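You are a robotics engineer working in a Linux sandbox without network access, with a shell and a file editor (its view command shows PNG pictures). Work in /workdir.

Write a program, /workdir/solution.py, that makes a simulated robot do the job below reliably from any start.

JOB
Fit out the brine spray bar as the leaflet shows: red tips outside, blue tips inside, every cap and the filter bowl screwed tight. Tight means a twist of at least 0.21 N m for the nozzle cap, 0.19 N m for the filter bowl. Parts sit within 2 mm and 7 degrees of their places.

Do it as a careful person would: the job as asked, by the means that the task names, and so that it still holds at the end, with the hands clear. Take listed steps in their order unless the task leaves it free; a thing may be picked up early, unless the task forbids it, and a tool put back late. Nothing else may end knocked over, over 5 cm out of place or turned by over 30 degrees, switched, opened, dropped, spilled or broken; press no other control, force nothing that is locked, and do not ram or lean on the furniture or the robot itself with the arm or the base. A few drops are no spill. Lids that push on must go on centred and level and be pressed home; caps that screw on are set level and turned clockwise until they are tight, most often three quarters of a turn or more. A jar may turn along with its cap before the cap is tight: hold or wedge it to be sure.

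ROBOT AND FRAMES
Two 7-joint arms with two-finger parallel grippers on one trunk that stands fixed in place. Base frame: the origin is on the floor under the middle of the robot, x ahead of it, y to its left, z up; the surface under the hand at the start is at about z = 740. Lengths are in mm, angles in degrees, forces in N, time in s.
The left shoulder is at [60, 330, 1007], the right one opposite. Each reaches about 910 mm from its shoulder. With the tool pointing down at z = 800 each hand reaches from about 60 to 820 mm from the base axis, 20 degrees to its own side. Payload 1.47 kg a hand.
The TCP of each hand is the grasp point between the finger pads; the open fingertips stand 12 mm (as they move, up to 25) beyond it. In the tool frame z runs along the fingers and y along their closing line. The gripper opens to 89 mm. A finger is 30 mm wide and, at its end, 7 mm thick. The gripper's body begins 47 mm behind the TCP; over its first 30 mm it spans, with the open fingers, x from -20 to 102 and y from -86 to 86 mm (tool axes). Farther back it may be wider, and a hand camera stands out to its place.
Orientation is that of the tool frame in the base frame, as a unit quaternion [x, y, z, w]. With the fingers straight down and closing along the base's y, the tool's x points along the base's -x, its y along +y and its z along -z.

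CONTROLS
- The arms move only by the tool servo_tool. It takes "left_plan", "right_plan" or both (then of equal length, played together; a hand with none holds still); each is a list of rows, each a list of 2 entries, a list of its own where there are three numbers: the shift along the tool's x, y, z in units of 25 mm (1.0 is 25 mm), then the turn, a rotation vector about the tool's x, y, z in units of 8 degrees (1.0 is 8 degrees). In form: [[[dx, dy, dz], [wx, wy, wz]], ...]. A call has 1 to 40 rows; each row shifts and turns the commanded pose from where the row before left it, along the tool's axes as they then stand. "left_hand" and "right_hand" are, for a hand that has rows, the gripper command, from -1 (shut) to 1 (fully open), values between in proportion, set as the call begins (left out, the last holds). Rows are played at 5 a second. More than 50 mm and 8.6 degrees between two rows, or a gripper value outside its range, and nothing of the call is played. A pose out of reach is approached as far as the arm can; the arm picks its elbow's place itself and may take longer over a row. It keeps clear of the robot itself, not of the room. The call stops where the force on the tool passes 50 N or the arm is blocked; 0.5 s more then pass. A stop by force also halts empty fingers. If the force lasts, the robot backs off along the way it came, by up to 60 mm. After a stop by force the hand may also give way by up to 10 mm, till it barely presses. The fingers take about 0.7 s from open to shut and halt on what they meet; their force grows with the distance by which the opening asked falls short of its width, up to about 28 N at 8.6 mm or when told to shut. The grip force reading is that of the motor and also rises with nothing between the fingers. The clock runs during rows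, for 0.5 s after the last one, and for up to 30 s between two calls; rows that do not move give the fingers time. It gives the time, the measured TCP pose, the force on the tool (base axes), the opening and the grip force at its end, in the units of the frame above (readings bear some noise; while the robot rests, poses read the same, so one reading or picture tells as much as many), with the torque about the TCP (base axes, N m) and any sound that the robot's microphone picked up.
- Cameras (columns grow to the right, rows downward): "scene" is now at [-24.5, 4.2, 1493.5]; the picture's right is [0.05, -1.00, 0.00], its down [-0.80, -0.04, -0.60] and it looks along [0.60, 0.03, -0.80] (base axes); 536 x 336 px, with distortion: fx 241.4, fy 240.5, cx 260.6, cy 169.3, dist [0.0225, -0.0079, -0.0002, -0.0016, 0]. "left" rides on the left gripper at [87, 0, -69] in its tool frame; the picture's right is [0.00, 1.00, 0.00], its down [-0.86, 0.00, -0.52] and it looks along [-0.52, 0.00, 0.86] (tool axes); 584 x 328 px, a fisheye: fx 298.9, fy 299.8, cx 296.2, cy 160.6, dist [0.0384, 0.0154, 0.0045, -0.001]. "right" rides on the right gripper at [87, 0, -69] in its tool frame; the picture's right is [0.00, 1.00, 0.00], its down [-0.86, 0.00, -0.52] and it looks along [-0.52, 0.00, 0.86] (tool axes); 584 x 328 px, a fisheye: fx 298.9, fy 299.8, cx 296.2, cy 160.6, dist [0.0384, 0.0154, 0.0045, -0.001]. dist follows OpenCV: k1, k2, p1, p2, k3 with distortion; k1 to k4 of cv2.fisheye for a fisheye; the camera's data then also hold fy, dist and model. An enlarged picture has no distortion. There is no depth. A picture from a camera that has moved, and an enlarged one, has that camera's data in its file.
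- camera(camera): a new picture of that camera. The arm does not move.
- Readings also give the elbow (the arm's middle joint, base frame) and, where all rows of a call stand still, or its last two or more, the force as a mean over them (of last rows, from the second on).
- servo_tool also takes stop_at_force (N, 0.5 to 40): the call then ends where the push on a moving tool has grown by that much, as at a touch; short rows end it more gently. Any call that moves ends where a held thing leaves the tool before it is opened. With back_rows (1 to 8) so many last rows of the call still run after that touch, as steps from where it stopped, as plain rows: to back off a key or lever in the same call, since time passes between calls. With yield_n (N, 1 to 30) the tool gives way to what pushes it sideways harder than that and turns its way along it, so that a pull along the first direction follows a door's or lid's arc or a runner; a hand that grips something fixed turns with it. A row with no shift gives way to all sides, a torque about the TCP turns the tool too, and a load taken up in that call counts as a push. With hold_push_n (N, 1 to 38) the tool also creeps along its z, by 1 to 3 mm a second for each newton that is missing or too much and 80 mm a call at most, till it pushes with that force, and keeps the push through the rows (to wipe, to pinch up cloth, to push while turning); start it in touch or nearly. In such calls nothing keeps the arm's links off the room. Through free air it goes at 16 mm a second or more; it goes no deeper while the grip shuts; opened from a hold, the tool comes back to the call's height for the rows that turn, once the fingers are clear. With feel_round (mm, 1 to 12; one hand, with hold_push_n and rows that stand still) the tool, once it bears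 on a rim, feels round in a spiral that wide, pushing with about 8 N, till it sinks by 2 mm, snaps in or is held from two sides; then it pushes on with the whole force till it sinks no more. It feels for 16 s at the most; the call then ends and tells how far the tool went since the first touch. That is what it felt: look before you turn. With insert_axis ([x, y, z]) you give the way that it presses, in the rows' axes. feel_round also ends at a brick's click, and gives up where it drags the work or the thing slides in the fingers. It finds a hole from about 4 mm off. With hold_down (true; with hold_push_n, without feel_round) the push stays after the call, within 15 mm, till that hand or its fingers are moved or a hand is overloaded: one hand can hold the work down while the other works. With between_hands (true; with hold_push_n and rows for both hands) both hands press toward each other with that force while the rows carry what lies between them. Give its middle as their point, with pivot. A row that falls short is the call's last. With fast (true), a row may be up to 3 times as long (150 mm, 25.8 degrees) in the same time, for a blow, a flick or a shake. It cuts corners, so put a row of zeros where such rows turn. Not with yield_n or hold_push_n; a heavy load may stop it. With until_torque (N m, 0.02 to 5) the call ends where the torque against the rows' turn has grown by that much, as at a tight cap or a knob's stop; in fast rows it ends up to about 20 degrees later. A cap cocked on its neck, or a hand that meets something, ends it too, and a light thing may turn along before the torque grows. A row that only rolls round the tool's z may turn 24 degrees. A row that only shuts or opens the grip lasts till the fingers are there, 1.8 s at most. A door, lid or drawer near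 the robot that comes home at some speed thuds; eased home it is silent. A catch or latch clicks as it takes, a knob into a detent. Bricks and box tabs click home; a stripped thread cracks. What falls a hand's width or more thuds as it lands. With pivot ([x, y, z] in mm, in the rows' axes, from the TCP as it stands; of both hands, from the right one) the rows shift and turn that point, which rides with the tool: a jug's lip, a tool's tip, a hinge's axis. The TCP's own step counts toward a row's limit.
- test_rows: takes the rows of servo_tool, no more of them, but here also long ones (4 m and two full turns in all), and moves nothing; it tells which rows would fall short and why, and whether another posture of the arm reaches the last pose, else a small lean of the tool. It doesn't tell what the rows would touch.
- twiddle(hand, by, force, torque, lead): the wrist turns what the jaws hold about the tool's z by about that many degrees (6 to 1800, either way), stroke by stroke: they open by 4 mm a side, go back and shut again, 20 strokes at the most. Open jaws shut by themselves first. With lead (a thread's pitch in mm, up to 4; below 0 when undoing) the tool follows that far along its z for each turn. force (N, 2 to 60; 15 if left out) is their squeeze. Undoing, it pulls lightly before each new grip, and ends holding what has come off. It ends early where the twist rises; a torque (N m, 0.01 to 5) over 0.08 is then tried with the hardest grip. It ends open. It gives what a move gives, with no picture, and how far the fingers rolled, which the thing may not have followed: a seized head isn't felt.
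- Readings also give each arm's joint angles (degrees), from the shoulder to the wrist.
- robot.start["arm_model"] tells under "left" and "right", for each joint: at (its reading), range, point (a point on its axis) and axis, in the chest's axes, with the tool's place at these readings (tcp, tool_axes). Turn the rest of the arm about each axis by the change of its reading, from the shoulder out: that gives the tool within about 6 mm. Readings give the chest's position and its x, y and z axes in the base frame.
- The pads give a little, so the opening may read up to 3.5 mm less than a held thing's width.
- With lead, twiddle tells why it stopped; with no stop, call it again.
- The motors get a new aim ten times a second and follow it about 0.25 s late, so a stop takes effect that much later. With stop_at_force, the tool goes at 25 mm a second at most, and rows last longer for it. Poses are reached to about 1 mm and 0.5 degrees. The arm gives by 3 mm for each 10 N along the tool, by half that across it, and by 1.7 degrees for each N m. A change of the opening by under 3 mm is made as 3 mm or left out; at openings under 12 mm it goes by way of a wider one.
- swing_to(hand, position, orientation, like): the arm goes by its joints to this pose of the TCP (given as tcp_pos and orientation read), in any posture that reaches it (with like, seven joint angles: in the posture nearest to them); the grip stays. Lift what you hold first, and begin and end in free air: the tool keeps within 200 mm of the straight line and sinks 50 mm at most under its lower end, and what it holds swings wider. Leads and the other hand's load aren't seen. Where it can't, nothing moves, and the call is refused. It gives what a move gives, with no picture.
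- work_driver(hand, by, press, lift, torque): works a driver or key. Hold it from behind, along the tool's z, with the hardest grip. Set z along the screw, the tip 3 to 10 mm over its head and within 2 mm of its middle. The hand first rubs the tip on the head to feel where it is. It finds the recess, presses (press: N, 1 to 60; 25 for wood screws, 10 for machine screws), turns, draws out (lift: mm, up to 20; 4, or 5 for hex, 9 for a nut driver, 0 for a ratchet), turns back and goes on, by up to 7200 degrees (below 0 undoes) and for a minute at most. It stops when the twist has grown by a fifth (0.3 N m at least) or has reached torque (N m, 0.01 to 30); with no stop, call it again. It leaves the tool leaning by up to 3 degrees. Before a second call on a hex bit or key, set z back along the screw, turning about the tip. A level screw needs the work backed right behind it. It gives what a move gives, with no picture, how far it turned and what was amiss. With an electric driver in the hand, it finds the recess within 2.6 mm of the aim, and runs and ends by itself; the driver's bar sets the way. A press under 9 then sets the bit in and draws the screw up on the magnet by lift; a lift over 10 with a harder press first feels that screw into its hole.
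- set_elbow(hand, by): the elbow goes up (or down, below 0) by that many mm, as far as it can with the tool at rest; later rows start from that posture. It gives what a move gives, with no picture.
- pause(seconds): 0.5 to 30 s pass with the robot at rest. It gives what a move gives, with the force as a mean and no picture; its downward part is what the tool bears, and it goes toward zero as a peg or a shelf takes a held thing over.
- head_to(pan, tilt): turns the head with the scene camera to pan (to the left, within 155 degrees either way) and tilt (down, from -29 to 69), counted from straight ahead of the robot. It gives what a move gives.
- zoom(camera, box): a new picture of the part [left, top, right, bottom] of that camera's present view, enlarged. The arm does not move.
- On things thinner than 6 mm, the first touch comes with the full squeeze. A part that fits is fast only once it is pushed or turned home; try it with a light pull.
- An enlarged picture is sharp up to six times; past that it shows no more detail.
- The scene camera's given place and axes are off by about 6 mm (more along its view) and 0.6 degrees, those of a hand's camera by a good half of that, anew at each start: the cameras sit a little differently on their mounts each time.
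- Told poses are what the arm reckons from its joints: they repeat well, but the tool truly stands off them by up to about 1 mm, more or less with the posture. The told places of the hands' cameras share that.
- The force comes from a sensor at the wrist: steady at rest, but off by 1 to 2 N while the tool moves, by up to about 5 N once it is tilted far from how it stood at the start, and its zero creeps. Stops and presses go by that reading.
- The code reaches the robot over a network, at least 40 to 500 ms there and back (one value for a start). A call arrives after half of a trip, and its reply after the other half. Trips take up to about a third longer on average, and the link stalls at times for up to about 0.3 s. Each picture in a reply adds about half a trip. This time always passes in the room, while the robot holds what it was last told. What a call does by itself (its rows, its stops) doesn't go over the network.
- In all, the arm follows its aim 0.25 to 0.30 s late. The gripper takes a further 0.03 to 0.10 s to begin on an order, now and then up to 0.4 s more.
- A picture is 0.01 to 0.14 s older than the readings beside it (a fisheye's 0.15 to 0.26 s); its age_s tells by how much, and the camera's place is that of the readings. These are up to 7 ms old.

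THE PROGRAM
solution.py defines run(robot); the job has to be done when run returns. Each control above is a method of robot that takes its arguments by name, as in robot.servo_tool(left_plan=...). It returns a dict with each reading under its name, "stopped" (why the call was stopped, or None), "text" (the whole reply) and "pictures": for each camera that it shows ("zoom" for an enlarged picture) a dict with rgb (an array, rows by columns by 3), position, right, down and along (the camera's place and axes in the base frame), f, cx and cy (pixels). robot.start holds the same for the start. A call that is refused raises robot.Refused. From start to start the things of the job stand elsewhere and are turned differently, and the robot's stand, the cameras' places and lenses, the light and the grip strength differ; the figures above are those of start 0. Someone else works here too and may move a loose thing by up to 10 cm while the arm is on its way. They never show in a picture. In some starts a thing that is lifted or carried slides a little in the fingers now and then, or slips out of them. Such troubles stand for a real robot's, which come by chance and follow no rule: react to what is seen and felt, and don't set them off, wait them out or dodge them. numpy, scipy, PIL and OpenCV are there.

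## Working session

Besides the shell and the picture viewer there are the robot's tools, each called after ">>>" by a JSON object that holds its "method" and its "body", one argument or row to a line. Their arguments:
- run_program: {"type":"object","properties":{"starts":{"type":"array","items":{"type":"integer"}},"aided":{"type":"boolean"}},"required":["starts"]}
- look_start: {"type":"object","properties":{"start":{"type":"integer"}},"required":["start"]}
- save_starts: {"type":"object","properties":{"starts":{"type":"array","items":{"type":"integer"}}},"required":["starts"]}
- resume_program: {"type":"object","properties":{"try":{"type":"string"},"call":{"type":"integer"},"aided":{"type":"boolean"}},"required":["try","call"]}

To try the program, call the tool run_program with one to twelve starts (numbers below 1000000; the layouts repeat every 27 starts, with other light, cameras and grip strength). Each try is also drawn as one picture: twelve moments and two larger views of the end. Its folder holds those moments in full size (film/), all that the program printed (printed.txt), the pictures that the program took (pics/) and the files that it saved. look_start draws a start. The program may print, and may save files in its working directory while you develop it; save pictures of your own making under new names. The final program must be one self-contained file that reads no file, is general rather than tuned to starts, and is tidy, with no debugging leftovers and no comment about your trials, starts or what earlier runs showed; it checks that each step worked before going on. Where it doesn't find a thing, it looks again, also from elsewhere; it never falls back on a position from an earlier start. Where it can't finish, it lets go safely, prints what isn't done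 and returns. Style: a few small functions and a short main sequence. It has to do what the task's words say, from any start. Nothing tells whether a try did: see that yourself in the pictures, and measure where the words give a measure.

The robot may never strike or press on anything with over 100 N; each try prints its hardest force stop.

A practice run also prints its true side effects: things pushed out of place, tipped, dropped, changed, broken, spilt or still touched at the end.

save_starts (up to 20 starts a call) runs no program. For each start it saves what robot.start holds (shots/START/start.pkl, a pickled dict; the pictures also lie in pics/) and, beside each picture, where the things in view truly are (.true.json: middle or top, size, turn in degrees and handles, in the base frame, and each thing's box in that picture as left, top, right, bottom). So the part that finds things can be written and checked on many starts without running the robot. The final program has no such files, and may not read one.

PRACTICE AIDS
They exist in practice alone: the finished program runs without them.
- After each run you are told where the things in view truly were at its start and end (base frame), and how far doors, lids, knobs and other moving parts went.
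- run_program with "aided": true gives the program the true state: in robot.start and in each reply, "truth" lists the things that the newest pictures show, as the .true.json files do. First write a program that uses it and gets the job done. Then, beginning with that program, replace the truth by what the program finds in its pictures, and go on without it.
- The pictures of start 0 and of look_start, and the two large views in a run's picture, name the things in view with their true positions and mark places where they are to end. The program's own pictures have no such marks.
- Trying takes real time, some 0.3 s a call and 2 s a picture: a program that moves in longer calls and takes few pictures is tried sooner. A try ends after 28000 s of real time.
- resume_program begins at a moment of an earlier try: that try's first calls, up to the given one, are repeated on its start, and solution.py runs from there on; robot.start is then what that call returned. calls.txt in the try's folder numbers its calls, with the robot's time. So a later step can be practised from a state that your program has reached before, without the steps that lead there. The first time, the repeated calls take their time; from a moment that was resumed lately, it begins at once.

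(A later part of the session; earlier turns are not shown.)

```bash
cd /workdir; cat dev/s2_vision.py; cat dev/tail.py; cat dev/x6.py; cat dev/lg
```

```text
# ---------------------------------------------------------------- seeing

# Each colour is a set of bounds (p, q, least, softness) on p * log(R/G) + q * log(B/G), with the table at zero,
# and a mix of R, G and B that rises toward it.
COLOURS = {
    'red': ([(1, 0, 0.5, 0.2), (0, 1, -0.27, 0.08)], (1, -1.3, 0)),
    'blue': ([(-1, 1, 0.6, 0.2), (0, 1, 0.2, 0.1)], (-1.3, 0, 1)),
    'green': ([(-1, 0, 0.25, 0.12), (0, -1, -0.1, 0.08)], (-1, 1, 0)),
    'yellow': ([(-1, -1, 0.18, 0.1), (1, 0, 0.03, 0.06)], (0.5, 0.5, -1)),
    'wood': ([(1, 0, 0.16, 0.04), (0, -1, 0.05, 0.04), (1, 1, -0.2, 0.06)], None),
    'grey': ([(1, 1, 0.1, 0.05), (1, -1, -0.16, 0.05), (-1, 1, -0.2, 0.05)], (1.2, -1.9, 1.2)),
    'table': ([(1, 1, -0.16, 0.05), (-1, -1, -0.1, 0.05), (1, -1, -0.12, 0.05), (-1, 1, -0.13, 0.05)], None),
}


class View:
    """An enlarged picture. The mount holds the camera's shift and turn from its told place, in its own axes."""

    def __init__(self, picture, mount, hidden=()):
        self.rgb = picture['rgb'].astype(np.float32)
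        self.f, self.centre = picture['f'], np.array([picture['cx'], picture['cy']])
        self.told = np.array(picture['position']), np.array([picture[k] for k in ('right', 'down', 'along')]).T
        self.mount, self.hidden = mount, hidden
        logs = np.log(cv2.GaussianBlur(self.rgb, (0, 0), 0.8) + 6)
        a, b, value = logs[..., 0] - logs[..., 1], logs[..., 2] - logs[..., 1], logs.max(2)
        table = (a + b < -0.16) & (a + b > -0.5) & (abs(a - b) < 0.2) & (value > 4.1)
        usual = (-0.11, -0.14, 5.0)
        tint = [np.median(c[table]) for c in (a, b, value)] if table.mean() > 0.05 else usual
        self.a, self.b, self.value = a - tint[0], b - tint[1], value - tint[2]
        self.blind = self.cover(hidden, 3).astype(np.float32)
        self.balanced = self.rgb * np.exp(-np.array([tint[0], 0, tint[1]]) - tint[2]).astype(np.float32)

    def frame(self):
        position, axes = self.told
        return position + axes @ self.mount[:3], axes @ spun(self.mount[3:])

    def project(self, points):
        position, axes = self.frame()
        local = (points - position) @ axes
        return self.centre + self.f * local[..., :2] / np.maximum(local[..., 2:], 5)

    def ground(self, pixel, z):
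        position, axes = self.frame()
        ray = axes @ np.append((pixel - self.centre) / self.f, 1)
        return position + ray * (z - position[2]) / ray[2]

    def scale(self, point):
        """Pixels to a millimetre at a point."""
        position, axes = self.frame()
        return self.f / max((point - position) @ axes[:, 2], 5)

    def fill(self, image, points, value, corner=0):
        pixels = np.clip(self.project(points) - corner, -6e4, 6e4)
        pixels += 0.5 * unit(pixels.mean(0) - pixels + 1e-9)
        cv2.fillConvexPoly(image, cv2.convexHull((pixels * 16).astype(np.int32)), value, shift=4)

    def cover(self, solids, margin=0):
        """The pixels that convex solids take up."""
        image = np.zeros(self.value.shape, np.uint8)
        for points in solids:
            self.fill(image, points, 1)
        return cv2.dilate(image, np.ones((2 * margin + 1,) * 2, np.uint8)) > 0

    def evidence(self, colour):
        """For each pixel, from 1 (has the colour) by 0 (can't tell) to -1."""
        lit = np.clip((self.value + 1.0) / 0.3, 0, 1)
        if colour == 'shade':
            image = np.minimum(self.value, -0.7)
        elif colour == 'dim':
            image = np.clip((-0.35 - self.value) / 0.15, -1, 1)
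        elif colour == 'black':
            image = np.clip(np.minimum(-0.5 - self.value, 2 * (self.a + self.b + 0.05)) / 0.15, -1, 1)
        else:
            bounds = [(p * self.a + q * self.b - least) / soft for p, q, least, soft in COLOURS[colour][0]]
            image = np.clip(np.min(bounds, 0), -1, 1)
            image = image * np.where((image > 0) & (colour not in ('grey', 'table')), self.value > -2, lit)
        return np.where(self.cover(self.hidden), 0, image).astype(np.float32)

    def strength(self, colour):
        """A picture whose steepest rise lies on the edge of things of that colour."""
        return -self.value if colour == 'shade' else self.balanced @ np.array(COLOURS[colour][1], np.float32)


def sample(image, pixels):
    pixels = pixels.astype(np.float32)
    return cv2.remap(image, pixels[..., 0], pixels[..., 1], cv2.INTER_LINEAR) if pixels.size else pixels[..., 0]


def locate(views, marks, middle, span, step, yaws):
    """Finds where marks (x, y, z over the table, colour, weight) suit the pictures best: origin, yaw, score."""
    extent = max(np.hypot(mark[0], mark[1]) for mark in marks)
    inner, outer = int(span / step), int((span + extent) / step) + 2
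    steps = np.arange(-outer, outer + 1) * step
    grid = np.stack(np.meshgrid(steps, steps, [0.0], indexing='ij'), -1)[:, :, 0] + raised(middle, TABLE)
    maps = {}
    for z, colour in {mark[2:4] for mark in marks}:
        layers = np.array([sample(view.evidence(colour), view.project(grid + UP * z)) for view in views])
        maps[z, colour] = cv2.blur(layers.sum(0) / np.maximum((layers != 0).sum(0), 1).astype(np.float32), (3, 3))
    best, size = (None, 0, -np.inf), 2 * inner + 1
    for yaw in yaws:
        offsets = np.rint(np.array([mark[:2] for mark in marks]) @ spun(yaw * UP)[:2, :2].T / step).astype(int)
        total = np.zeros((size, size), np.float32)
        for (i, j), mark in zip(offsets + outer - inner, marks):
            total += mark[4] * maps[mark[2:4]][i:i + size, j:j + size]
        i, j = np.unravel_index(total.argmax(), total.shape)
        if total[i, j] > best[2]:
            best = grid[i + outer - inner, j + outer - inner], yaw, total[i, j]
    return best[0], best[1], best[2] / sum(abs(mark[4]) for mark in marks)


BAR_MARKS = ([(x, y, 60, 'black', 1) for x, y in ((0, 0), (14, 0), (-14, 0), (0, 14), (0, -14))]
             + [(x, y, z, 'black', 1) for x in NOZZLES for y, z in ((0, 76), (-9, 48), (9, 48))]
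             + [(x, y, 48, 'green', 1) for x in CLAMPS for y in (-10, 0, 10)]
             + [(x, 0, 44, 'green', -1) for x in (135, 295)] + [(x, 0, 44, 'table', -1) for x in (135, 295)]
             + [(x, y, 0, 'table', 0.5) for x in (0, 135, 295, 400) for y in (-75, 95)])
BLOCK_MARKS = [(x * (90 + d * end), y * (22 + d * (not end)), 18, 'wood', -np.sign(d))
               for d in (-12, -3, 3, 12) for side in (-1, 1)
               for x, y, end in [(x, side, False) for x in (-0.95, -0.5, 0, 0.5, 0.95)]
               + [(side, y, True) for y in (-0.6, 0, 0.6)]]
LEAFLET_MARKS = ([(x, y, 0, 'table', w) for x in range(-200, 201, 50) for y, w in ((-20, 1), (-5, 1))]
                 + [(x, z / 2, z, 'grey', 1) for x in range(-200, 201, 50) for z in (6, 20)]
                 + [(side * x, z / 2, z, 'grey', w) for side in (-1, 1) for z in (10, 30, 50)
                    for x, w in ((190, 1), (204, 1), (216, -1), (230, -1))])


def place_fixture(views, boxes, marks, middle, span, yaws):
    """A coarse search, then a fine one; None if the thing isn't there."""
    origin, yaw, _ = locate(views, marks, middle, span, 5, yaws)
    origin, yaw, score = locate(views, marks, origin, 20, 1.5, yaw + np.arange(-3, 3.1, 0.5))
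    return Fixture(boxes, origin, yaw) if score > 0.55 else None


def paint(view, part, corner=0, shape=None):
    """The part's surfaces as the view would show them."""
    image = np.zeros(shape or view.value.shape, np.uint8)
    sight = view.frame()[0] - part.at(0)
    eye, kind = sight @ part.axis, part.kind
    for r0, h0, r1, h1, surface in sorted(kind.pieces, key=lambda p: -abs(eye - (p[1] + p[3]) / 2)):
        view.fill(image, np.vstack([part.ring(r0, h0), part.ring(r1, h1)]), surface, corner)
    if eye > kind.length or (kind is CAP and unit(sight) @ part.axis < -0.75):
        view.fill(image, part.ring(kind.disc[0], kind.length), kind.disc[1], corner)
    elif eye < 0 and kind is SCREEN:
        view.fill(image, part.ring(kind.disc[0], 0), kind.disc[1], corner)
    return image


def window(image, corner, shape):
    """A part of a picture, with zeros beyond its edge."""
    return cv2.warpAffine(image, np.float32([[1, 0, -corner[0]], [0, 1, -corner[1]]]), shape[::-1],
                          flags=cv2.INTER_NEAREST)


def slide(view, part, colour, grey, span):
    """Shifts a part on its level to where it explains the evidence best; its score is the area explained."""
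    pixels = view.project(part.hull())
    corner = np.floor(pixels.min(0)).astype(int)
    shape = tuple(np.ceil(pixels.max(0) - corner + 1).astype(int)[::-1])
    pad, surfaces = int(span * view.scale(part.middle)), paint(view, part, corner, shape)
    around = (shape[0] + 2 * pad, shape[1] + 2 * pad)
    total = sum(cv2.matchTemplate(window(image, corner - pad, around), weights.astype(np.float32), cv2.TM_CCORR)
                for image, weights in ((colour, (surfaces == COLOURED) - 0.5 * (surfaces > COLOURED)),
                                       (grey, 0.5 * (surfaces == GREY))))
    _, score, _, place = cv2.minMaxLoc(total)
    middle = view.ground(view.project(part.middle) + place - pad, part.middle[2])
    return replace(part, middle=middle, score=score)


def outline(view, part):
    """Points on the edge of a part's coloured surfaces, with their outward normals in the picture."""
    kind, sight = part.kind, view.frame()[0] - part.middle
    rings = {p[i:i + 2] for p in kind.pieces for i in (0, 2)} | {(kind.disc[0], kind.length)}
    points = [part.ring(r, h) for r, h in rings]
    tangents = [np.cross(part.axis, ring - part.middle) for ring in points]
    toward = sight - part.axis * (sight @ part.axis)
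    distance = np.linalg.norm(toward) + 1e-6
    for r0, h0, r1, h1, _ in kind.pieces:
        cosine = (r0 + (r1 - r0) / (h1 - h0) * (sight @ part.axis + kind.length / 2 - h0)) / distance
        for side in (-1, 1) if abs(cosine) < 1 else ():
            spoke = (cosine * toward + side * np.sqrt(1 - cosine ** 2) * np.cross(part.axis, toward)) / distance
            ends = part.at(h0) + r0 * spoke, part.at(h1) + r1 * spoke
            points.append(np.linspace(*ends, int((h1 - h0) / kind.radius * 6) + 3)[1:-1])
            tangents.append(np.tile(ends[1] - ends[0], (len(points[-1]), 1)))
    points = np.vstack(points)
    pixels = view.project(points)
    normals = unit(view.project(points + 0.1 * unit(np.vstack(tangents))) - pixels + 1e-9) @ [[0, 1], [-1, 0]]
    surfaces = paint(view, part)
    sides = [np.clip(np.rint(pixels + side * 2 * normals).astype(int), 0, np.array(surfaces.shape[::-1]) - 1)
             for side in (-1, 1)]
    back, front = [surfaces[p[:, 1], p[:, 0]] for p in sides]
    keep = ((back == COLOURED) != (front == COLOURED)) & (back != HOLLOW) & (front != HOLLOW)
    return points[keep], (normals * np.where(back == COLOURED, 1, -1)[:, None])[keep]


def find_edges(view, colour, points, normals, span):
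    """Looks along the normals for where the colour falls off: points, normals and pixels of the edges found."""
    if len(points) == 0:
        return points, normals, normals
    pixels, reach = view.project(points), max(span * view.scale(points[0]), 3.5)
    steps = np.arange(-reach - 3, reach + 3, 0.25)
    lines = pixels[:, None] + steps[:, None] * normals[:, None]
    sideways = (normals @ [[0, 1], [-1, 0]])[:, None]

    def falling(image):
        profile = np.mean([sample(image, lines + k * sideways) for k in (-2, -1, 0, 1, 2)], 0)
        return -4 * gaussian_filter1d(profile, 4, axis=1, order=1, mode='nearest')

    fall = falling(view.strength(colour))
    if colour == 'grey':
        fall = (fall + abs(falling(view.value))) * (sample(view.blind, lines) == 0)
    index = (fall * np.exp(-0.5 * (steps / reach) ** 2)).argmax(1)
    found = pixels + steps[index, None] * normals
    inside = ((lines[:, [0, -1]] > 2) & (lines[:, [0, -1]] < np.array(view.blind.shape[::-1]) - 3)).all((1, 2))
    good = inside & (abs(steps[index]) < reach) & (fall[np.arange(len(fall)), index] > 0.012)
    return points[good], normals[good], found[good]


def refine(view, part, give, sway, axes=np.eye(3), spans=(3, 1.5, 0.8, 0.5), lowest=0):
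    """Fits a part's outline to the picture. Along the axes it may move by about give and turn by about sway.

    What lies below lowest is hidden. The score is the share of the outline that lies on an edge.
    """
    state, fitted, share = np.zeros(6), part, 0.0
    prior = np.diag(1 / np.array([*give, *sway], float) ** 2)
    for span in spans:
        wanted, normals = outline(view, fitted)
        shown = (wanted[:, 2] > lowest) & (sample(view.blind, view.project(wanted)[None])[0] == 0)
        points, normals, pixels = find_edges(view, part.kind.colour, wanted[shown], normals[shown], span)
        if len(points) < 8:
            return replace(fitted, score=0.0)
        scale, now = view.scale(fitted.middle), view.project(points)
        errors = ((pixels - now) * normals).sum(1) / scale
        by_shift = np.stack([((view.project(points + 0.1 * a) - now) * normals).sum(1) for a in axes.T], 1) * 10 / scale
        slopes = np.hstack([by_shift, np.radians(np.cross((points - fitted.middle) @ axes, by_shift))])
        noise, change = max(0.15, 0.7 / scale, part.kind.radius / 90), np.zeros(6)
        for tolerance in np.geomspace(max(span, noise), max(span / 5, noise), 6):
            weights = 0.2 / noise ** 2 / (1 + ((errors - slopes @ change) / tolerance) ** 2) ** 2
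            change = np.linalg.solve(slopes.T * weights @ slopes + prior, slopes.T @ (weights * errors) - prior @ state)
        state += change
        share = (abs(errors - slopes @ change) < 2.5 * noise).sum() / shown.sum()
        fitted = replace(part, middle=part.middle + axes @ state[:3], axis=spun(axes @ state[3:]) @ part.axis)
    return replace(fitted, score=share)


def shown(view, part, blind):
    """The share of a part that a view can show."""
    return sample((~blind).astype(np.float32), view.project(part.hull())[None]).mean()


def surroundings(view, part):
    """Masks of a part's coloured surfaces and of a band round the part."""
    surfaces, scale = paint(view, part), view.scale(part.middle)
    distance = cv2.distanceTransform((surfaces == 0).astype(np.uint8), cv2.DIST_L2, 3) - 1 - scale
    return surfaces == COLOURED, (distance > 0) & (distance < (3 + part.kind.radius / 3) * scale)


def likeness(view, part, colour):
    """Up to 1: how well a part's surfaces have its colour, and their surroundings don't."""
    inside, band = surroundings(view, part)
    return (colour[inside] > 0).sum() / (inside.sum() + 1) - (colour[band] > 0).sum() / (band.sum() + 1)


def recognise(view, kinds, pixel, colour, grey):
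    """The part, at rest on the table, that explains a patch of colour best. In doubt it stands upright."""
    guesses = []
    for kind in kinds:
        poses = rest_poses(kind, view.ground(pixel, TABLE + kind.length / 2))
        first = [slide(view, part, colour, grey, kind.length * 0.6) for part in poses]
        best = first[:2] + sorted(first[2:], key=lambda part: -part.score)[:4]
        guesses += [slide(view, part, colour, grey, 4) for part in best]
    if BOWL in kinds:
        fits = [refine(view, part, (6, 6, 0.1), (0.2, 0.2, 15), spans=(8, 4, 2, 1)) for part in guesses]
        return max(fits, key=lambda part: part.score)
    doubt = 0.02 + 0.3 / view.scale(guesses[0].middle) ** 2
    best = max(guesses, key=lambda part: part.score + abs(part.score) * doubt * (part.tilt < 1))
    twins = [replace(best, axis=best.axis * [-1, -1, 1])] if best.kind.rights and 30 < best.tilt < 150 else []
    return max((refine(view, part, (3, 3, 0.1), (0.2, 0.2, 10)) for part in [best] + twins), key=lambda fit: fit.score)


def beyond(table):
    """The pixels outside the outline of the table's."""
    image, points = np.ones(table.shape, np.uint8), cv2.findNonZero(cv2.erode(table.astype(np.uint8), np.ones((7, 7))))
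    return image > 0 if points is None else cv2.fillConvexPoly(image, cv2.convexHull(points), 0) > 0


def detect(view, solids):
    """The parts that lie on the table in a view. Solids are known things that may hide them or mimic them."""
    covered, table, parts = view.cover([*solids, *view.hidden], 1), view.evidence('table') > 0, []
    known = covered | beyond(table)
    grey = np.maximum(view.evidence('grey'), view.evidence('dim').clip(-1, 0.3)) * ~known
    for name in dict.fromkeys(kind.colour for kind in KINDS):
        colour, strength = view.evidence(name) * (covered | ~known | (name != 'grey')), view.strength(name)
        fresh = (colour > 0.3) & ~known
        for _ in range(25):
            _, labels, stats, middles = cv2.connectedComponentsWithStats(fresh.astype(np.uint8))
            if len(stats) < 2:
                break
            index = stats[1:, cv2.CC_STAT_AREA].argmax() + 1
            patch, scale = labels == index, view.scale(view.ground(middles[index], TABLE))
            border = (cv2.dilate(patch.astype(np.uint8), np.ones((15, 15))) > 0) & ~patch & ~known
            fits = (600 if name == 'grey' else 25) < patch.sum() / scale ** 2 < 9000
            if fits and 0.4 < scale < 9 and table[border].sum() > 0.25 * border.sum():
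                level = 5 * strength / np.percentile(strength[patch], 90) - 1.8
                keen = colour if name == 'grey' else np.clip(np.minimum(colour, level), -1, 1).astype(np.float32)
                keen = np.where(known, np.maximum(keen * (name not in ('green', 'grey')), -0.05), keen)
                part = recognise(view, [kind for kind in KINDS if kind.colour == name], middles[index], keen, grey)
                band, spot = surroundings(view, part)[1] & ~known, view.cover([part.hull()], int(scale + 1))
                edged = part.kind is not BOWL or part.score * shown(view, part, covered) > 0.6
                part.score = likeness(view, part, colour)
                if edged and part.score > 0.4 and table[band].sum() > 0.45 * band.sum() and (spot & patch).any():
                    parts.append(part)
                    colour[spot], patch = 0, spot
            fresh &= ~patch
    return parts


def find_landmark(view, mark):
    """A bore or a standing part, within 15 mm of where it is thought to be."""
    if mark.kind is BORE:
        steps = np.arange(-120, 121) * 0.2
        grid = np.stack(np.meshgrid(steps, steps, [0.0]), -1)[:, :, 0]
        beyond = np.linalg.norm(grid[74:-74, 74:-74], axis=2) - BORE.radius
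        ring = beyond * np.exp(-0.5 * (beyond / 0.3) ** 2)
        ring -= abs(ring) * ring.sum() / abs(ring).sum()
        image = sample(view.evidence('shade'), view.project(mark.middle + grid))
        column, row = cv2.minMaxLoc(cv2.matchTemplate(image, ring.astype(np.float32), cv2.TM_CCORR))[3]
        mark = replace(mark, middle=mark.middle + grid[row + 46, column + 46])
    else:
        mark = slide(view, mark, view.evidence(mark.kind.colour), view.evidence('grey'), 15)
    return refine(view, mark, (2, 2, 2), (0.1, 0.1, 0.1), spans=(1, 0.6, 0.5))


def adjust(mount, sightings):
    """Sets a camera's mount so that its sightings (view, number, landmark, height) agree. Gives each number's place."""
    if len(sightings) < 4:
        raise Trouble('a hand camera saw too few landmarks')
    edges, starts = [], {number: mark.middle[:2] for _, number, mark, _ in sightings}
    for view, number, mark, z in sightings:
        points, normals, pixels = find_edges(view, mark.kind.colour, *outline(view, mark), 0.5)
        edges.append((view, number, points - mark.middle + UP * z, normals / view.scale(mark.middle), pixels))

    def places(values):
        return dict(zip(starts, values[6:].reshape(-1, 2)))

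    def misfit(values):
        mount[:] = values[:6]
        errors = [((view.project(points + raised(places(values)[number], 0)) - pixels) * normals).sum(1)
                  for view, number, points, normals, pixels in edges]
        return np.append(0.2 * np.arcsinh(np.concatenate(errors) / 0.2), mount / np.repeat([3, 0.25], 3))

    best = least_squares(misfit, np.append(mount, list(starts.values()))).x
    if np.median(abs(misfit(best))) > 0.3:
        raise Trouble('the views of a hand camera do not agree')
    return places(best)

# ======== development tracing
import functools, pickle, time, traceback, sys
np.set_printoptions(suppress=True, linewidth=250, precision=1)
_out = None; _depth = [0]; _state = dict(calls=0, time=0, pic=None)
def _fmt(x):
    if isinstance(x, Part): return f'<{x.kind.name} {x.middle.round(2).tolist()} t{x.tilt:.1f} b{bearing(x.axis):.0f} s{x.score:.2f}>'
    if isinstance(x, Kind): return x.name
    if isinstance(x, Hand): return x.side
    if isinstance(x, Grasp): return f'G[{x.hand.side} {x.pose} rel{x.pose[3]-x.hand.azimuth(x.pose):.0f} {x.widths} held{x.held.middle if x.held else None} c{getattr(x, "total", 0):.0f}]'
    if isinstance(x, Goal): return f'Goal[{x.spot[:2]} {x.place} {x.tilt}]'
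    if isinstance(x, Fixture): return f'F[{x.origin[:2]} {x.yaw:.1f}]'
    if isinstance(x, View): return f'V{getattr(x, "n", "")}'
    if isinstance(x, Bench): return ''
    if isinstance(x, (list, tuple)): return '(' + ', '.join(_fmt(y) for y in x) + ')' if len(x) < 16 else f'[{len(x)}]'
    if isinstance(x, np.ndarray): return str(x) if x.size < 13 else 'arr'
    if isinstance(x, (float, np.floating)): return f'{x:.2f}'
    return str(x)
def note(*a):
    _out.write(f'{_state["calls"]:4d} {_state["time"]:6.0f} ' + '  ' * _depth[0] + ' '.join(str(x) for x in a) + '\n'); _out.flush()
def _trace(name, args=True, head=False, after=None, owner=None, only=None):
    f = getattr(owner, name) if owner else globals()[name]
    @functools.wraps(f)
    def g(*a, **k):
        if only and sys._getframe(1).f_code.co_name not in only: return f(*a, **k)
        s = name + ' ' + (' '.join(_fmt(x) for x in (a if args is True else [a[i] for i in args or ()])))
        if head: note('>', s); _depth[0] += 1
        t = time.process_time()
        try: r = f(*a, **k)
        except Exception as e:
            _depth[0] -= head; note('!', name, repr(e)); raise
        _depth[0] -= head
        if not head or r is not None or after: note('<' + name if head else s, '->', _fmt(r), after(a) if after else '', f'({time.process_time()-t:.1f}s)' if time.process_time() - t > 1 and not head else '')
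        return r
    setattr(owner, name, g) if owner else globals().__setitem__(name, g)
class _Robot:
    def __init__(s, r): s.r, s.start, s.Refused = r, r.start, r.Refused
    def __getattr__(s, n):
        def call(**k):
            _state['calls'] += 1
            r = getattr(s.r, n)(**k); _state['time'] = r.get('time_s', _state['time']); _state['last'] = r if 'left_force' in r else _state.get('last', s.start)
            if n == 'test_rows' and 'fall short' in r['text']: note('test_rows:', r['text'][:200].replace('\n', ' '))
            snd = [l for l in r['text'].split('\n') if 'sound' in l.lower() or 'microphone' in l.lower()]
            if 'feel_round' in k: note('  ROUND', ' '.join(l for l in r['text'].split('\n') if not l.startswith(('left', 'right', 'time', 'chest', 'head')))[:300], r.get('left_tcp_pos' if 'left_plan' in k else 'right_tcp_pos'))
            elif r.get('stopped') or snd: note('  stopped:', (r.get('stopped') or '')[8:75], snd or '')
            return r
        return call
_vi = View.__init__
def _view_init(s, *a, **k):
    _vi(s, *a, **k); s.n = _state['calls']; _views[s.n] = (s.mount.copy(), np.array(s.hidden), s.told[0])
View.__init__ = _view_init; _views = {}
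def _hs(a):
    h = a[0]; r = _state['last']
    return f'at {h.pose} w{h.width} F{r.get(h.side+"_force")} Tz{h.twist} q{[round(x) for x in r.get(h.side+"_joint angles")]} e{r.get(h.side+"_elbow")[2]:.0f}'
for n in 'work recover get_ready drag take insert set_down screw calibrate take_stock find_bar look_at put_away'.split():
    if n in globals(): _trace(n, head=True, after=(lambda a: f'{a[1].mount.round(2).tolist()} {a[1].seats}') if n == 'calibrate' else (lambda a: '\n      '.join([''] + [_fmt(p) for p in a[0].loose])) if n == 'take_stock' else None)
_trace('choose_grasp', (1, 2), after=lambda a: dump(0) or ''); _trace('choose_drag', (1,)); _trace('park', (1,), owner=Bench, after=lambda a: _hs(a[1:])); _trace('unfold', (), owner=Hand, after=lambda a: _hs(a)); _trace('inspect', (1, 2, 3)); _trace('place_fixture', ()); _trace('find_landmark', (0,)); _trace('detect', (0,))
_trace('refine', (0, 1), only=('take', 'examine_load', 'inspect')); _trace('likeness', (), only=('take',)); _trace('examine_load', (), after=lambda a: _fmt(a[0].held) + str(a[0].held.axis.round(3).tolist()))
_trace('feel', (1,), owner=Hand, after=_hs, only=('insert', 'set_down', 'screw', 'drag')); _trace('grip', (1,), owner=Hand, after=lambda a: f'w{a[0].width} gf{_state["last"][a[0].side+"_grip_force"]}', only=('take',))
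_trace('settle', (1,), owner=Hand, after=_hs); _trace('move', (), owner=Hand, after=_hs, only=('stroke', 'drag'))
_go = Hand.go
def _go2(s, *p):
    a = s.aim
    try: _go(s, *p)
    except Trouble: note('GO from', a, 'to', p[-1], _hs([s]), _state['last']['text'][:300].replace('\n', ' ')); raise
Hand.go = _go2
_re = Hand.raise_elbow
def _re2(s):
    n = _state['calls']; b = _hs([s]).split(' q')[1]; _re(s)
    if _state['calls'] > n: note('elbow', b, '->', _hs([s]))
Hand.raise_elbow = _re2
_run, _bi = run, Bench.__init__
def _bench_init(s, r): _bi(s, r); _state['bench'] = s
Bench.__init__ = _bench_init
_print = print
def print(*a): note('PRINT', *a); 'drop ' in str(a) or _print(_state['calls'], ' '.join(map(str, a)).replace('Mishap: the', '').replace('Mishap:', '')[:60])
_dropping = False
def dump(name):
    b = _state['bench']; d = dict(b.__dict__, robot=None, fitted=b.fitted, done=[(v, k.name, p) for v, k, p in b.done], hands=[dict(h.__dict__, robot=None) for h in b.hands], views=[v.n for v in b.views])
    def plain(x):
        if isinstance(x, Part): return ('Part', x.kind.name, x.middle, x.axis)
        if isinstance(x, Fixture): return ('Fixture', x.boxes, x.origin, x.yaw)
        if isinstance(x, list): return [plain(y) for y in x]
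        if isinstance(x, dict): return {k: plain(v) for k, v in x.items()}
        return x
    _dumps[_state['calls']] = plain(d); pickle.dump((_dumps, _views), open('state.pkl', 'wb'))
_dumps = {}
_work = work
def work(*a): dump(0); return _work(*a)
def run(robot):
    global _out
    _out = open('log.txt', 'w')
    try: (globals().get('experiment') or _run)(_Robot(robot))
    except Exception: note(traceback.format_exc()); _print(traceback.format_exc()[-130:])
    if "bench" in _state: dump(0)
# drop test: opens the fingers part of the way to the goal
_hover, _rng, _dropped = hover, None, set()
_dropping = True
LEANS, DROP_STEPS = (0, 0, 25, 45), (1, 3, 4, 7, 9, 11, 12, 13)
def hover(bench, hand, widths, goal):
    global _rng
    _rng = _rng or np.random.default_rng(int(abs(bench.bar.origin[1]) * 1000))
    step = len(bench.fitted)
    if step in DROP_STEPS and (step, hand.held.kind.name) not in _dropped:
        _dropped.add((step, hand.held.kind.name))
        cost, pose = setting(hand, hand.held, widths, goal, bench.columns())
        if pose is not None:
            way = bench.way(hand, hand.aim, pose); route = hand.route(way, 10, 3); mid = route[int(len(route) * _rng.uniform(0, 0.999))].copy()
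            hand.go(way[0]); hand.go(*way[1:-1][:0], mid)
            if mid[2] > 850:
                mid[5] += _rng.choice(LEANS) * (hand.held.kind is not BOWL)
                if hand.strain(mid) < np.inf and mid[5] < 64: hand.go(mid)
            note('DROP', _fmt(hand.carried(hand.pose)), 'bar', ((hand.carried(hand.pose).middle - bench.bar.origin) @ spun(bench.bar.yaw * UP))[:2])
            name, hand.held = hand.held.kind.name, None; hand.grip(hand.width + 12)
            bench.robot.pause(seconds=1)
            raise Trouble(f'drop {name}')
    return _hover(bench, hand, widths, goal)
#!/bin/bash
# lg run from to [exclude regex]
awk -v a=$2 -v b=$3 '$1>=a && $1<=b && $1 ~ /^[0-9]+$/' runs/$1/log.txt | grep -Ev "${4:-zzzz}" | sed 's/  */ /g; s/\[ /[/g' | cut -c1-${W:-190}
```

```bash
cd /workdir; ls runs | tail -30; cat /tmp/d.py; cat /tmp/e.py; cat dev/lib.py; grep -n "PRINT" runs/030_start18/log.txt | cut -c1-120 | head -40
```

```text
023_start9
024_start6
025_start12
025_start13
025_start14
025_start16
025_start19
025_start4
025_start6
025_start9
026_start10
026_start11
026_start15
026_start17
026_start18
026_start8
027_start15
028_start0
029_start0
030_start10
030_start11
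030_start15
030_start17
030_start18
030_start8
031_start18
032_start18
033_start18
034_start10
035_start10
import sys,re; sys.path.insert(0,'dev')
from t8 import *
r=Run(sys.argv[1]); c=np.array(eval(sys.argv[2]),float); rad=float(sys.argv[3]); ims=[]
ns=[int(x) for x in sys.argv[4:]]
for n in ns:
    n=min(r.vs,key=lambda k:abs(k-n)); v=r.view(n); u=v.project(c); h=int(rad*v.scale(c)); im=cv2.resize(cv2.getRectSubPix(bgr(v),(2*h,2*h),tuple(map(float,u))),(300,300),interpolation=cv2.INTER_CUBIC)
    cv2.putText(im,f'{n} sc{v.scale(c):.1f}',(2,12),0,.45,(0,0,255),1); ims.append(im)
ims+= [ims[0]*0]*(-len(ims)%4)
cv2.imwrite('v/a.png',np.vstack([np.hstack(ims[i:i+4]) for i in range(0,len(ims),4)]))
import sys,re,os; sys.path.insert(0,'dev')
from t8 import *
import inspect as I
src=open('dev/s2_vision.py').read(); src=src[src.index('def detect('):src.index('def find_landmark')]
src=src.replace("            if fits and 0.4","            near=apart(view.ground(middles[index],TABLE+5),C)<35\n            if near and name==COL: print('  patch',name,round(patch.sum()/scale**2),round(table[border].mean(),2),end=';')\n            if fits and 0.4")
src=src.replace("                if edged and","                if near and name==COL: print(' ',part.kind.name,part.middle.round(0),round(part.tilt),round(bearing(part.axis)),'like',round(part.score,2),'band',round(table[band].mean(),2),edged,(spot&patch).any(),end=';')\n                if edged and")
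r=Run(sys.argv[1]); C=np.array(eval(sys.argv[2]),float); COL=sys.argv[3]; exec(src); ims=[]
for n in map(int,sys.argv[4:]):
    n=min(r.vs,key=lambda k:abs(k-n)); v=r.view(n); print(n,end=':'); s=r.solids(n); ps=detect(v,s); print()
    im=bgr(v); cov=v.cover([*s,*v.hidden],1); im[cov]=im[cov]*[1,.6,.6]; b=beyond(v.evidence('table')>0); im[b]=im[b]*[.6,.6,1]; im[(v.evidence(COL)>.3)&~cov&~b]=(0,255,0)
    for p in ps: draw_part(im,v,p)
    u=v.project(C); h=int(float(os.environ.get('R',55))*v.scale(C)); im=cv2.resize(cv2.getRectSubPix(im,(2*h,2*h),tuple(map(float,u))),(300,300),interpolation=cv2.INTER_CUBIC); cv2.putText(im,f'{n}',(2,12),0,.45,(0,0,255),1); ims.append(im)
ims+= [ims[0]*0]*(-len(ims)%4)
cv2.imwrite('v/a.png',np.vstack([np.hstack(ims[i:i+4]) for i in range(0,len(ims),4)]))
import sys,pickle,glob,json,time
sys.path.insert(0,'/workdir'); sys.path.insert(0,'/workdir/dev')
from montage import montage
for _f in sorted(glob.glob('/workdir/dev/s[0-9]_*.py')): exec(compile(open(_f).read(),_f,'exec'))
np.set_printoptions(suppress=True,linewidth=200,precision=2)
def bgr(v,g=.7): return (255*(v.rgb[:,:,::-1]/255)**g).astype(np.uint8).copy()
def draw_part(im,v,p,col=(255,0,255)):
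    pts,n=outline(v,p)
    for u in v.project(pts): cv2.circle(im,tuple(np.rint(u*16).astype(int)),14,col,-1,cv2.LINE_AA,4)
def draw_fix(im,v,f,col=(0,0,255)):
    for c in f.world(corners(f.boxes)):
        u=(np.clip(v.project(c),-3000,3000)*16).astype(np.int32); cv2.polylines(im,[cv2.convexHull(u)],True,col,1,cv2.LINE_AA,4)
def load_pic(png):
    p=json.load(open(png[:-4]+'.json')); p['rgb']=cv2.imread(png)[:,:,::-1].copy(); return p
def zooms(run):
    log=pickle.load(open(run+'/log.pkl','rb'))
    return [dict(r['pictures']['zoom'],tag=r.get('tag'),rd=r.get('readings'),truth=r.get('truth')) for n,k,r in log if n=='zoom']
_x3=np.load('/workdir/dev/x3.npy')[6:].reshape(8,6)
_g=[(2.92,-.04,-.65),(4.07,.2,-1.63),(1.47,-.24,-.27),(1.49,-.05,-.79),(1.46,.35,-.97),(2.11,.91,-.74),(3.77,.1,-1.5),(2.88,.17,-.67)]
MOUNT={}
for _i,_k in enumerate([(s,h) for s in(0,7,11,5) for h in('left','right')]):
    MOUNT[_k]=_x3[_i].copy(); MOUNT[_k][:3]+=np.array(_g[_i])@np.array([[0,-.856,-.517],[1,0,0],[0,-.517,.856]])
NAMES={'tip strainer':STRAINER,'red spray tip':RED_TIP,'blue spray tip':BLUE_TIP,'nozzle cap':CAP,'filter screen':SCREEN,'filter bowl':BOWL}
KN={k.name:k for k in KINDS}
def unplain(x):
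    if isinstance(x,tuple) and x and isinstance(x[0],str) and x[0]=='Part': return Part(KN[x[1]],x[2],x[3])
    if isinstance(x,tuple) and x and isinstance(x[0],str) and x[0]=='Fixture': return Fixture(BAR if len(x[1])>15 else BLOCK if len(x[1])==1 else LEAFLET,*x[2:])
    if isinstance(x,list): return [unplain(y) for y in x]
    if isinstance(x,dict): return {k:unplain(v) for k,v in x.items()}
    return x
class Run:
    def __init__(s,name):
        s.dir=sorted(glob.glob(f'/workdir/runs/{name}'))[-1]; s.start=int(s.dir.split('start')[1]); d,s.vs=pickle.load(open(s.dir+'/state.pkl','rb')); s.dumps={k:unplain(v) for k,v in d.items()}; s.last=s.dumps[max(s.dumps)]
    def state(s,n): return s.dumps[max([k for k in s.dumps if k<=n] or [min(s.dumps)])]
    def view(s,n,final=True):
        F=sorted(glob.glob(f"{s.dir}/pics/*_zoom.png"),key=lambda f:int(f.split("/")[-1].split("_")[0])); p=load_pic(F[sorted(s.vs).index(n)+max(len(F)-len(s.vs),0)]); m,hid,*pos=s.vs[n]
        if pos: p['position']=pos[0]
        if final and not m.any():
            calls=open(s.dir+'/log.txt').read(); side=0 if np.linalg.norm(np.array(p['position'][:2])-[60,330])<np.linalg.norm(np.array(p['position'][:2])-[60,-330]) else 1
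            m=s.last['hands'][side]['mount']
        v=View(p,m,hid); v.n=n; return v
    def solids(s,n):
        b=s.state(n); return [box for t in (b['bar'],b['block'],b['leaflet']) if t for box in t.world(corners(t.boxes))]+[p.hull() for p in b['fitted']]
106: 157    287   PRINT The strainer left the fingers early; looking whether it fell into its place.
111: 161    296   PRINT Trying again: the strainer does not sit in its place.
190: 265    488   PRINT The strainer left the fingers early; looking whether it fell into its place.
195: 268    492   PRINT Trying again: the strainer does not sit in its place.
226: 295    554   PRINT Trying again: the cap is not between the fingers.
307: 402    728   PRINT The red tip left the fingers early; looking whether it fell into its place.
312: 405    735   PRINT Trying again: the red tip does not sit in its place.
432: 578   1023   PRINT The blue tip left the fingers early; looking whether it fell into its place.
438: 583   1032   PRINT Trying again: the blue tip does not sit in its place.
563: 766   1368   PRINT Trying again: the left hand did not get to where it was sent.
695: 979   1784   PRINT The cap left the fingers early; looking whether it fell into its place.
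700: 982   1788   PRINT Trying again: the cap does not sit in its place.
705: 989   1804   PRINT Trying again: the left hand did not get to where it was sent.
710: 994   1811   PRINT Trying again: the left hand did not get to where it was sent.
790:1105   1989   PRINT Trying again: the cap does not go into its place.
871:1222   2198   PRINT Trying again: the cap does not go into its place.
940:1320   2371   PRINT Trying again: the cap does not go into its place.
971:1362   2445   PRINT Trying again: the cap slipped out of the fingers.
1041:1473   2665   PRINT The filter screen left the fingers early; looking whether it fell into its place.
1046:1476   2670   PRINT Trying again: the filter screen does not sit in its place.
1092:1542   2801   PRINT Trying again: the fingers met something on the way to the filter screen.
1096:1547   2810   PRINT Trying again: the left hand did not get to where it was sent.
1125:1586   2886   PRINT Trying again: the filter screen slipped out of the fingers.
1178:1664   3014   PRINT The filter bowl left the fingers early; looking whether it fell into its place.
1184:1668   3021   PRINT Trying again: the filter bowl does not sit in its place.
1211:1731   3154   PRINT Trying again: no filter bowl was found.
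1238:1795   3288   PRINT Trying again: no filter bowl was found.
1265:1859   3419   PRINT Trying again: no filter bowl was found.
1292:1923   3556   PRINT Trying again: no filter bowl was found.
1319:1987   3690   PRINT Trying again: no filter bowl was found.
1349:2054   3828   PRINT Trying again: no filter bowl was found.
1378:2120   3961   PRINT Trying again: no filter bowl was found.
1382:2126   3973   PRINT Trying again: the left hand did not get to where it was sent.
1414:2193   4110   PRINT Trying again: no filter bowl was found.
1444:2260   4248   PRINT Trying again: no filter bowl was found.
1475:2328   4387   PRINT Trying again: no filter bowl was found.
1477:2328   4387 PRINT Stopped: no filter bowl was found. Not done: filter bowl
```

```bash
cd /workdir; export OMP_NUM_THREADS=1; W=220 dev/lg 030_start18 1655 1800 "zzz" | head -70; ls runs/030_start18
```

```text
1656 3001 settle [400.3 267.4 766.3 69.9 0. 0. ] -> None at [399.4 267.9 766.3 69.8 -0.2 -0.1] w64.8 F[-0.7, -0.2, -0.4] Tz-0.01 q[5.7, 22.9, -104.0] e1298 
1657 3002 grip 0 -> None w53.5 gf22.3 
1659 3005 > insert left (65, 53) Goal[[599.9 69.7] 0 0.0]
1662 3011 DROP <filter bowl [566.33, 118.26, 924.32] t0.2 b27 s0.92> bar [-48.5 -33.7]
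1664 3014 ! insert Trouble('drop filter bowl')
1664 3014 PRINT The filter bowl left the fingers early; looking whether it fell into its place.
1665 3014 refine V1665 <filter bowl [599.9, 69.69, 834.5] t0.0 b0 s0.00> -> <filter bowl [599.78, 69.67, 831.92] t4.6 b32 s0.44> 
1667 3021 elbow [37.4, 70.9, 37.8] e1205 -> at [600. 69.9 905.2 214. 0.1 0.1] w64.8 F[-0.2, 0.1, -0.7] Tz-0.02 q[10.5, 62.9, 53.3] e1239
1668 3021 refine V1668 <filter bowl [599.9, 69.69, 834.5] t0.0 b0 s0.00> -> <filter bowl [600.0, 69.81, 831.36] t5.3 b-136 s0.52> 
1668 3021 refine V1668 <filter bowl [599.9, 69.69, 834.5] t0.0 b0 s0.00> -> <filter bowl [599.82, 69.03, 833.84] t12.9 b66 s0.47> 
1668 3021 ! inspect Trouble('the filter bowl does not sit in its place')
1668 3021 PRINT Trying again: the filter bowl does not sit in its place.
1668 3021 > take_stock 
1683 3053 place_fixture -> F[[756.1 -91.8] -93.6] 
1683 3053 place_fixture -> F[[493.1 69.7] 90.0] 
1683 3053 detect V1671 -> () 
1683 3053 detect V1674 -> () 
1683 3053 detect V1680 -> () 
1683 3053 detect V1683 -> () 
1683 3053 <take_stock -> None 
1687 3064 detect V1687 -> () 
1691 3076 detect V1691 -> () 
1695 3089 detect V1695 -> () 
1697 3092 detect V1697 -> () 
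1701 3104 detect V1701 -> () 
1703 3107 detect V1703 -> () 
1707 3118 detect V1707 -> () 
1709 3120 detect V1709 -> () 
1711 3123 detect V1711 -> () 
1715 3132 detect V1715 -> (<cap [636.34, -330.97, 748.0] t180.0 b19 s0.45>) 
1717 3135 detect V1717 -> () 
1719 3138 detect V1719 -> () 
1721 3141 detect V1721 -> () 
1723 3143 detect V1723 -> () 
1725 3146 detect V1725 -> () 
1727 3149 detect V1727 -> () 
1729 3151 detect V1729 -> () 
1731 3154 detect V1731 -> () 
1731 3154 PRINT Trying again: no filter bowl was found.
1731 3154 > take_stock 
1747 3185 place_fixture -> F[[753.1 -94.8] -93.6] 
1747 3185 place_fixture -> F[[489.6 71.2] 90.0] 
1747 3185 detect V1736 -> () 
1747 3185 detect V1739 -> () 
1747 3185 detect V1744 -> () 
1747 3185 detect V1747 -> () 
1747 3185 <take_stock -> None 
1751 3199 detect V1751 -> () 
1755 3211 detect V1755 -> () 
1759 3223 detect V1759 -> () 
1761 3226 detect V1761 -> () 
1765 3238 detect V1765 -> () 
1767 3242 detect V1767 -> () 
1771 3252 detect V1771 -> () 
1773 3255 detect V1773 -> () 
1775 3258 detect V1775 -> () 
1779 3267 detect V1779 -> () 
1781 3269 detect V1781 -> () 
1783 3272 detect V1783 -> () 
1785 3275 detect V1785 -> () 
1787 3277 detect V1787 -> () 
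1789 3280 detect V1789 -> () 
1791 3283 detect V1791 -> () 
1793 3285 detect V1793 -> () 
1795 3288 detect V1795 -> () 
1795 3288 PRINT Trying again: no filter bowl was found.
1795 3288 > take_stock 
calls.txt
film
film.png
log.txt
pics
printed.txt
solution.py
state.pkl
```

```bash
cd /workdir; export OMP_NUM_THREADS=1; rm -f v/a.png; R=110 python3 /tmp/e.py 030_start18 "(338,112,765)" grey 1671 1674 1680 1683 1687 1691 1695 1697 1736 1739 1744 1747 2>&1 | cut -c1-250
```

```text
1671:  patch grey 14 0.95;
1674:  patch grey 1084 0.92;  filter bowl [326. 112. 765.] 94 -178 like 0.27 band 0.97 False True;
1680:
1683:
1687:
1691:
1695:
1697:  patch grey 1754 0.86;  filter bowl [338. 113. 765.] 94 2 like 0.34 band 1.0 True True;
1736:  patch grey 421 0.92;
1739:  patch grey 368 0.9;
1744:
1747:
```

View /workdir/v/a.png

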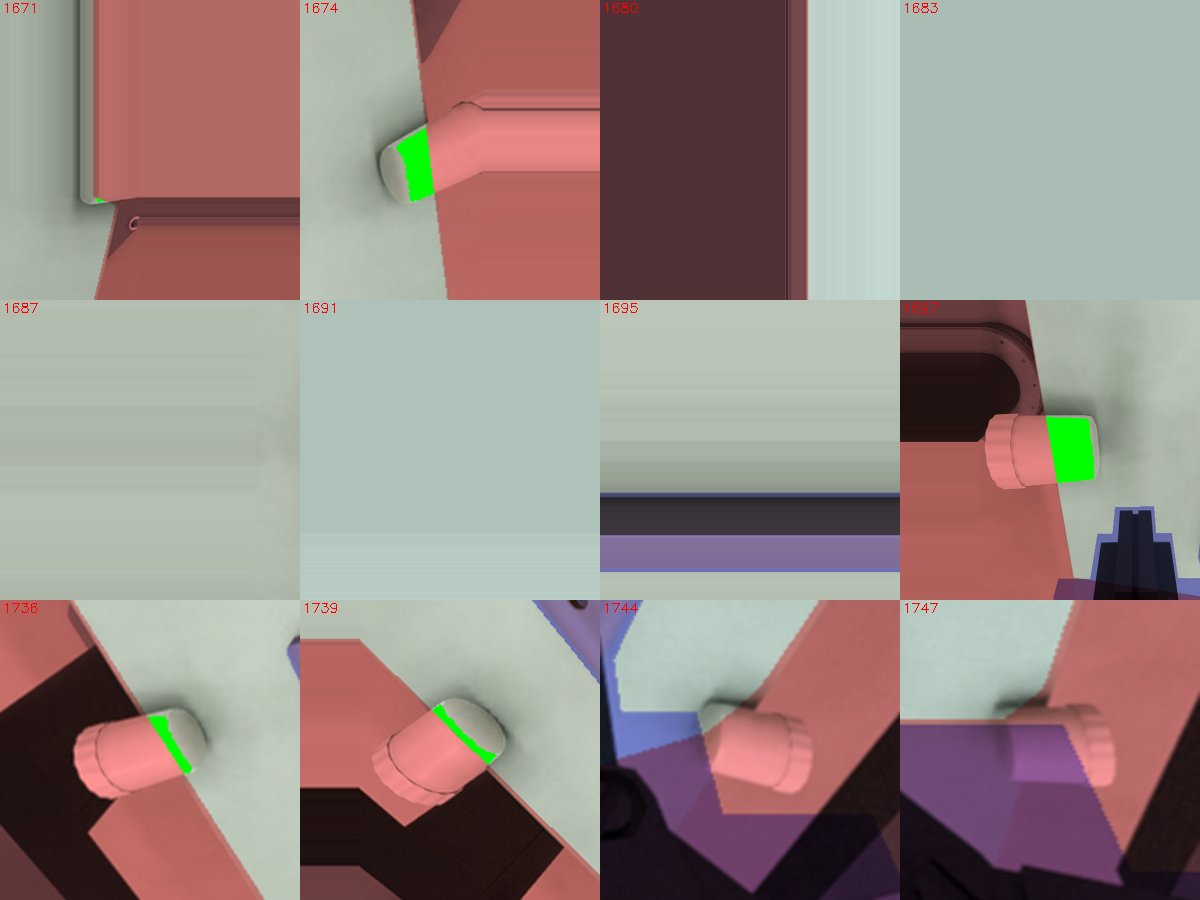

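```bash
cd /workdir; export OMP_NUM_THREADS=1; grep -n "PRINT" runs/030_start11/log.txt | cut -c1-120 | head -30; grep -n "PRINT" runs/030_start15/log.txt | cut -c1-120 | tail -8; cat dev/t13.py | head -40
```

```text
112: 176    334   PRINT The strainer left the fingers early; looking whether it fell into its place.
117: 179    339   PRINT Trying again: the strainer does not sit in its place.
148: 206    410   PRINT Trying again: the strainer is not between the fingers.
199: 264    520   PRINT Trying again: the strainer is not between the fingers.
236: 298    599   PRINT Trying again: the fingers did not shut on the strainer.
323: 415    814   PRINT Trying again: drop strainer.
380: 489    942   PRINT The red tip left the fingers early; looking whether it fell into its place.
385: 492    949   PRINT Trying again: the red tip does not sit in its place.
420: 528   1029   PRINT Trying again: the red tip slipped out of the fingers.
538: 701   1340   PRINT The blue tip left the fingers early; looking whether it fell into its place.
543: 705   1347   PRINT Trying again: the blue tip does not sit in its place.
628: 841   1624   PRINT The cap left the fingers early; looking whether it fell into its place.
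633: 844   1628   PRINT Trying again: the cap does not sit in its place.
750:1011   2082   PRINT Trying again: the cap is no longer where it was.
784:1041   2183   PRINT Trying again: the cap is no longer where it was.
813:1080   2265   PRINT The cap left the fingers early; looking whether it fell into its place.
818:1084   2271   PRINT Trying again: the cap does not sit in its place.
905:1224   2584   PRINT Trying again: drop filter bowl.
955:1298   2707   PRINT The filter screen left the fingers early; looking whether it fell into its place.
960:1301   2712   PRINT Trying again: the filter screen does not sit in its place.
1007:1373   2832   PRINT The filter bowl left the fingers early; looking whether it fell into its place.
1012:1376   2836   PRINT Trying again: the filter bowl does not sit in its place.
1037:1412   2903   PRINT The filter bowl left the fingers early; looking whether it fell into its place.
1042:1415   2907   PRINT Trying again: the filter bowl does not sit in its place.
933:1319   2759   PRINT The cap left the fingers early; looking whether it fell into its place.
938:1322   2766   PRINT Trying again: the cap does not sit in its place.
1000:1425   3022   PRINT Trying again: drop filter bowl.
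1027:1463   3097   PRINT The filter screen left the fingers early; looking whether it fell into its place.
1032:1467   3103   PRINT Trying again: the filter screen does not sit in its place.
1087:1545   3252   PRINT The filter bowl left the fingers early; looking whether it fell into its place.
1093:1549   3258   PRINT Trying again: the filter bowl does not sit in its place.
1121:1603   3372   PRINT Trying again: no filter bowl was found.
# compares detect of the sections with that of an older copy over the views of runs: t13.py OLD run...
import sys,re; sys.path.insert(0,'dev')
from t8 import *
old=dict(globals()); src=open(sys.argv[1]).read(); exec(src[src.index('def paint('):],old)
def f(p): return f'{p.kind.name}{p.middle[:2].round().astype(int).tolist()}t{p.tilt:.0f}b{bearing(p.axis):.0f}s{p.score:.2f}'
for name in sys.argv[2:]:
    r=Run(name); ns=[int(m) for m in re.findall(r'detect V(\d+)',open(r.dir+'/log.txt').read())]; ns=list(dict.fromkeys(ns)); cnt=Counter(); out=[]
    for n in ns[::2]:
        v=r.view(n); s=r.solids(n); A=old['detect'](v,s); B=detect(v,s); cnt['all']+=len(B)
        same=lambda p,q: p.kind is q.kind and np.linalg.norm(p.middle-q.middle)<2.5 and p.axis@q.axis>.95
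        for sign,X,Y in (('-',A,B),('+',B,A)):
            for p in X:
                if not any(same(p,q) for q in Y): cnt[sign]+=1; out.append((sign,n,p))
    print(name,cnt,flush=True); pickle.dump([(s,n,p.kind.name,p.middle,p.axis,p.score) for s,n,p in out],open(f'/tmp/diff_{name}.pkl','wb'))
```

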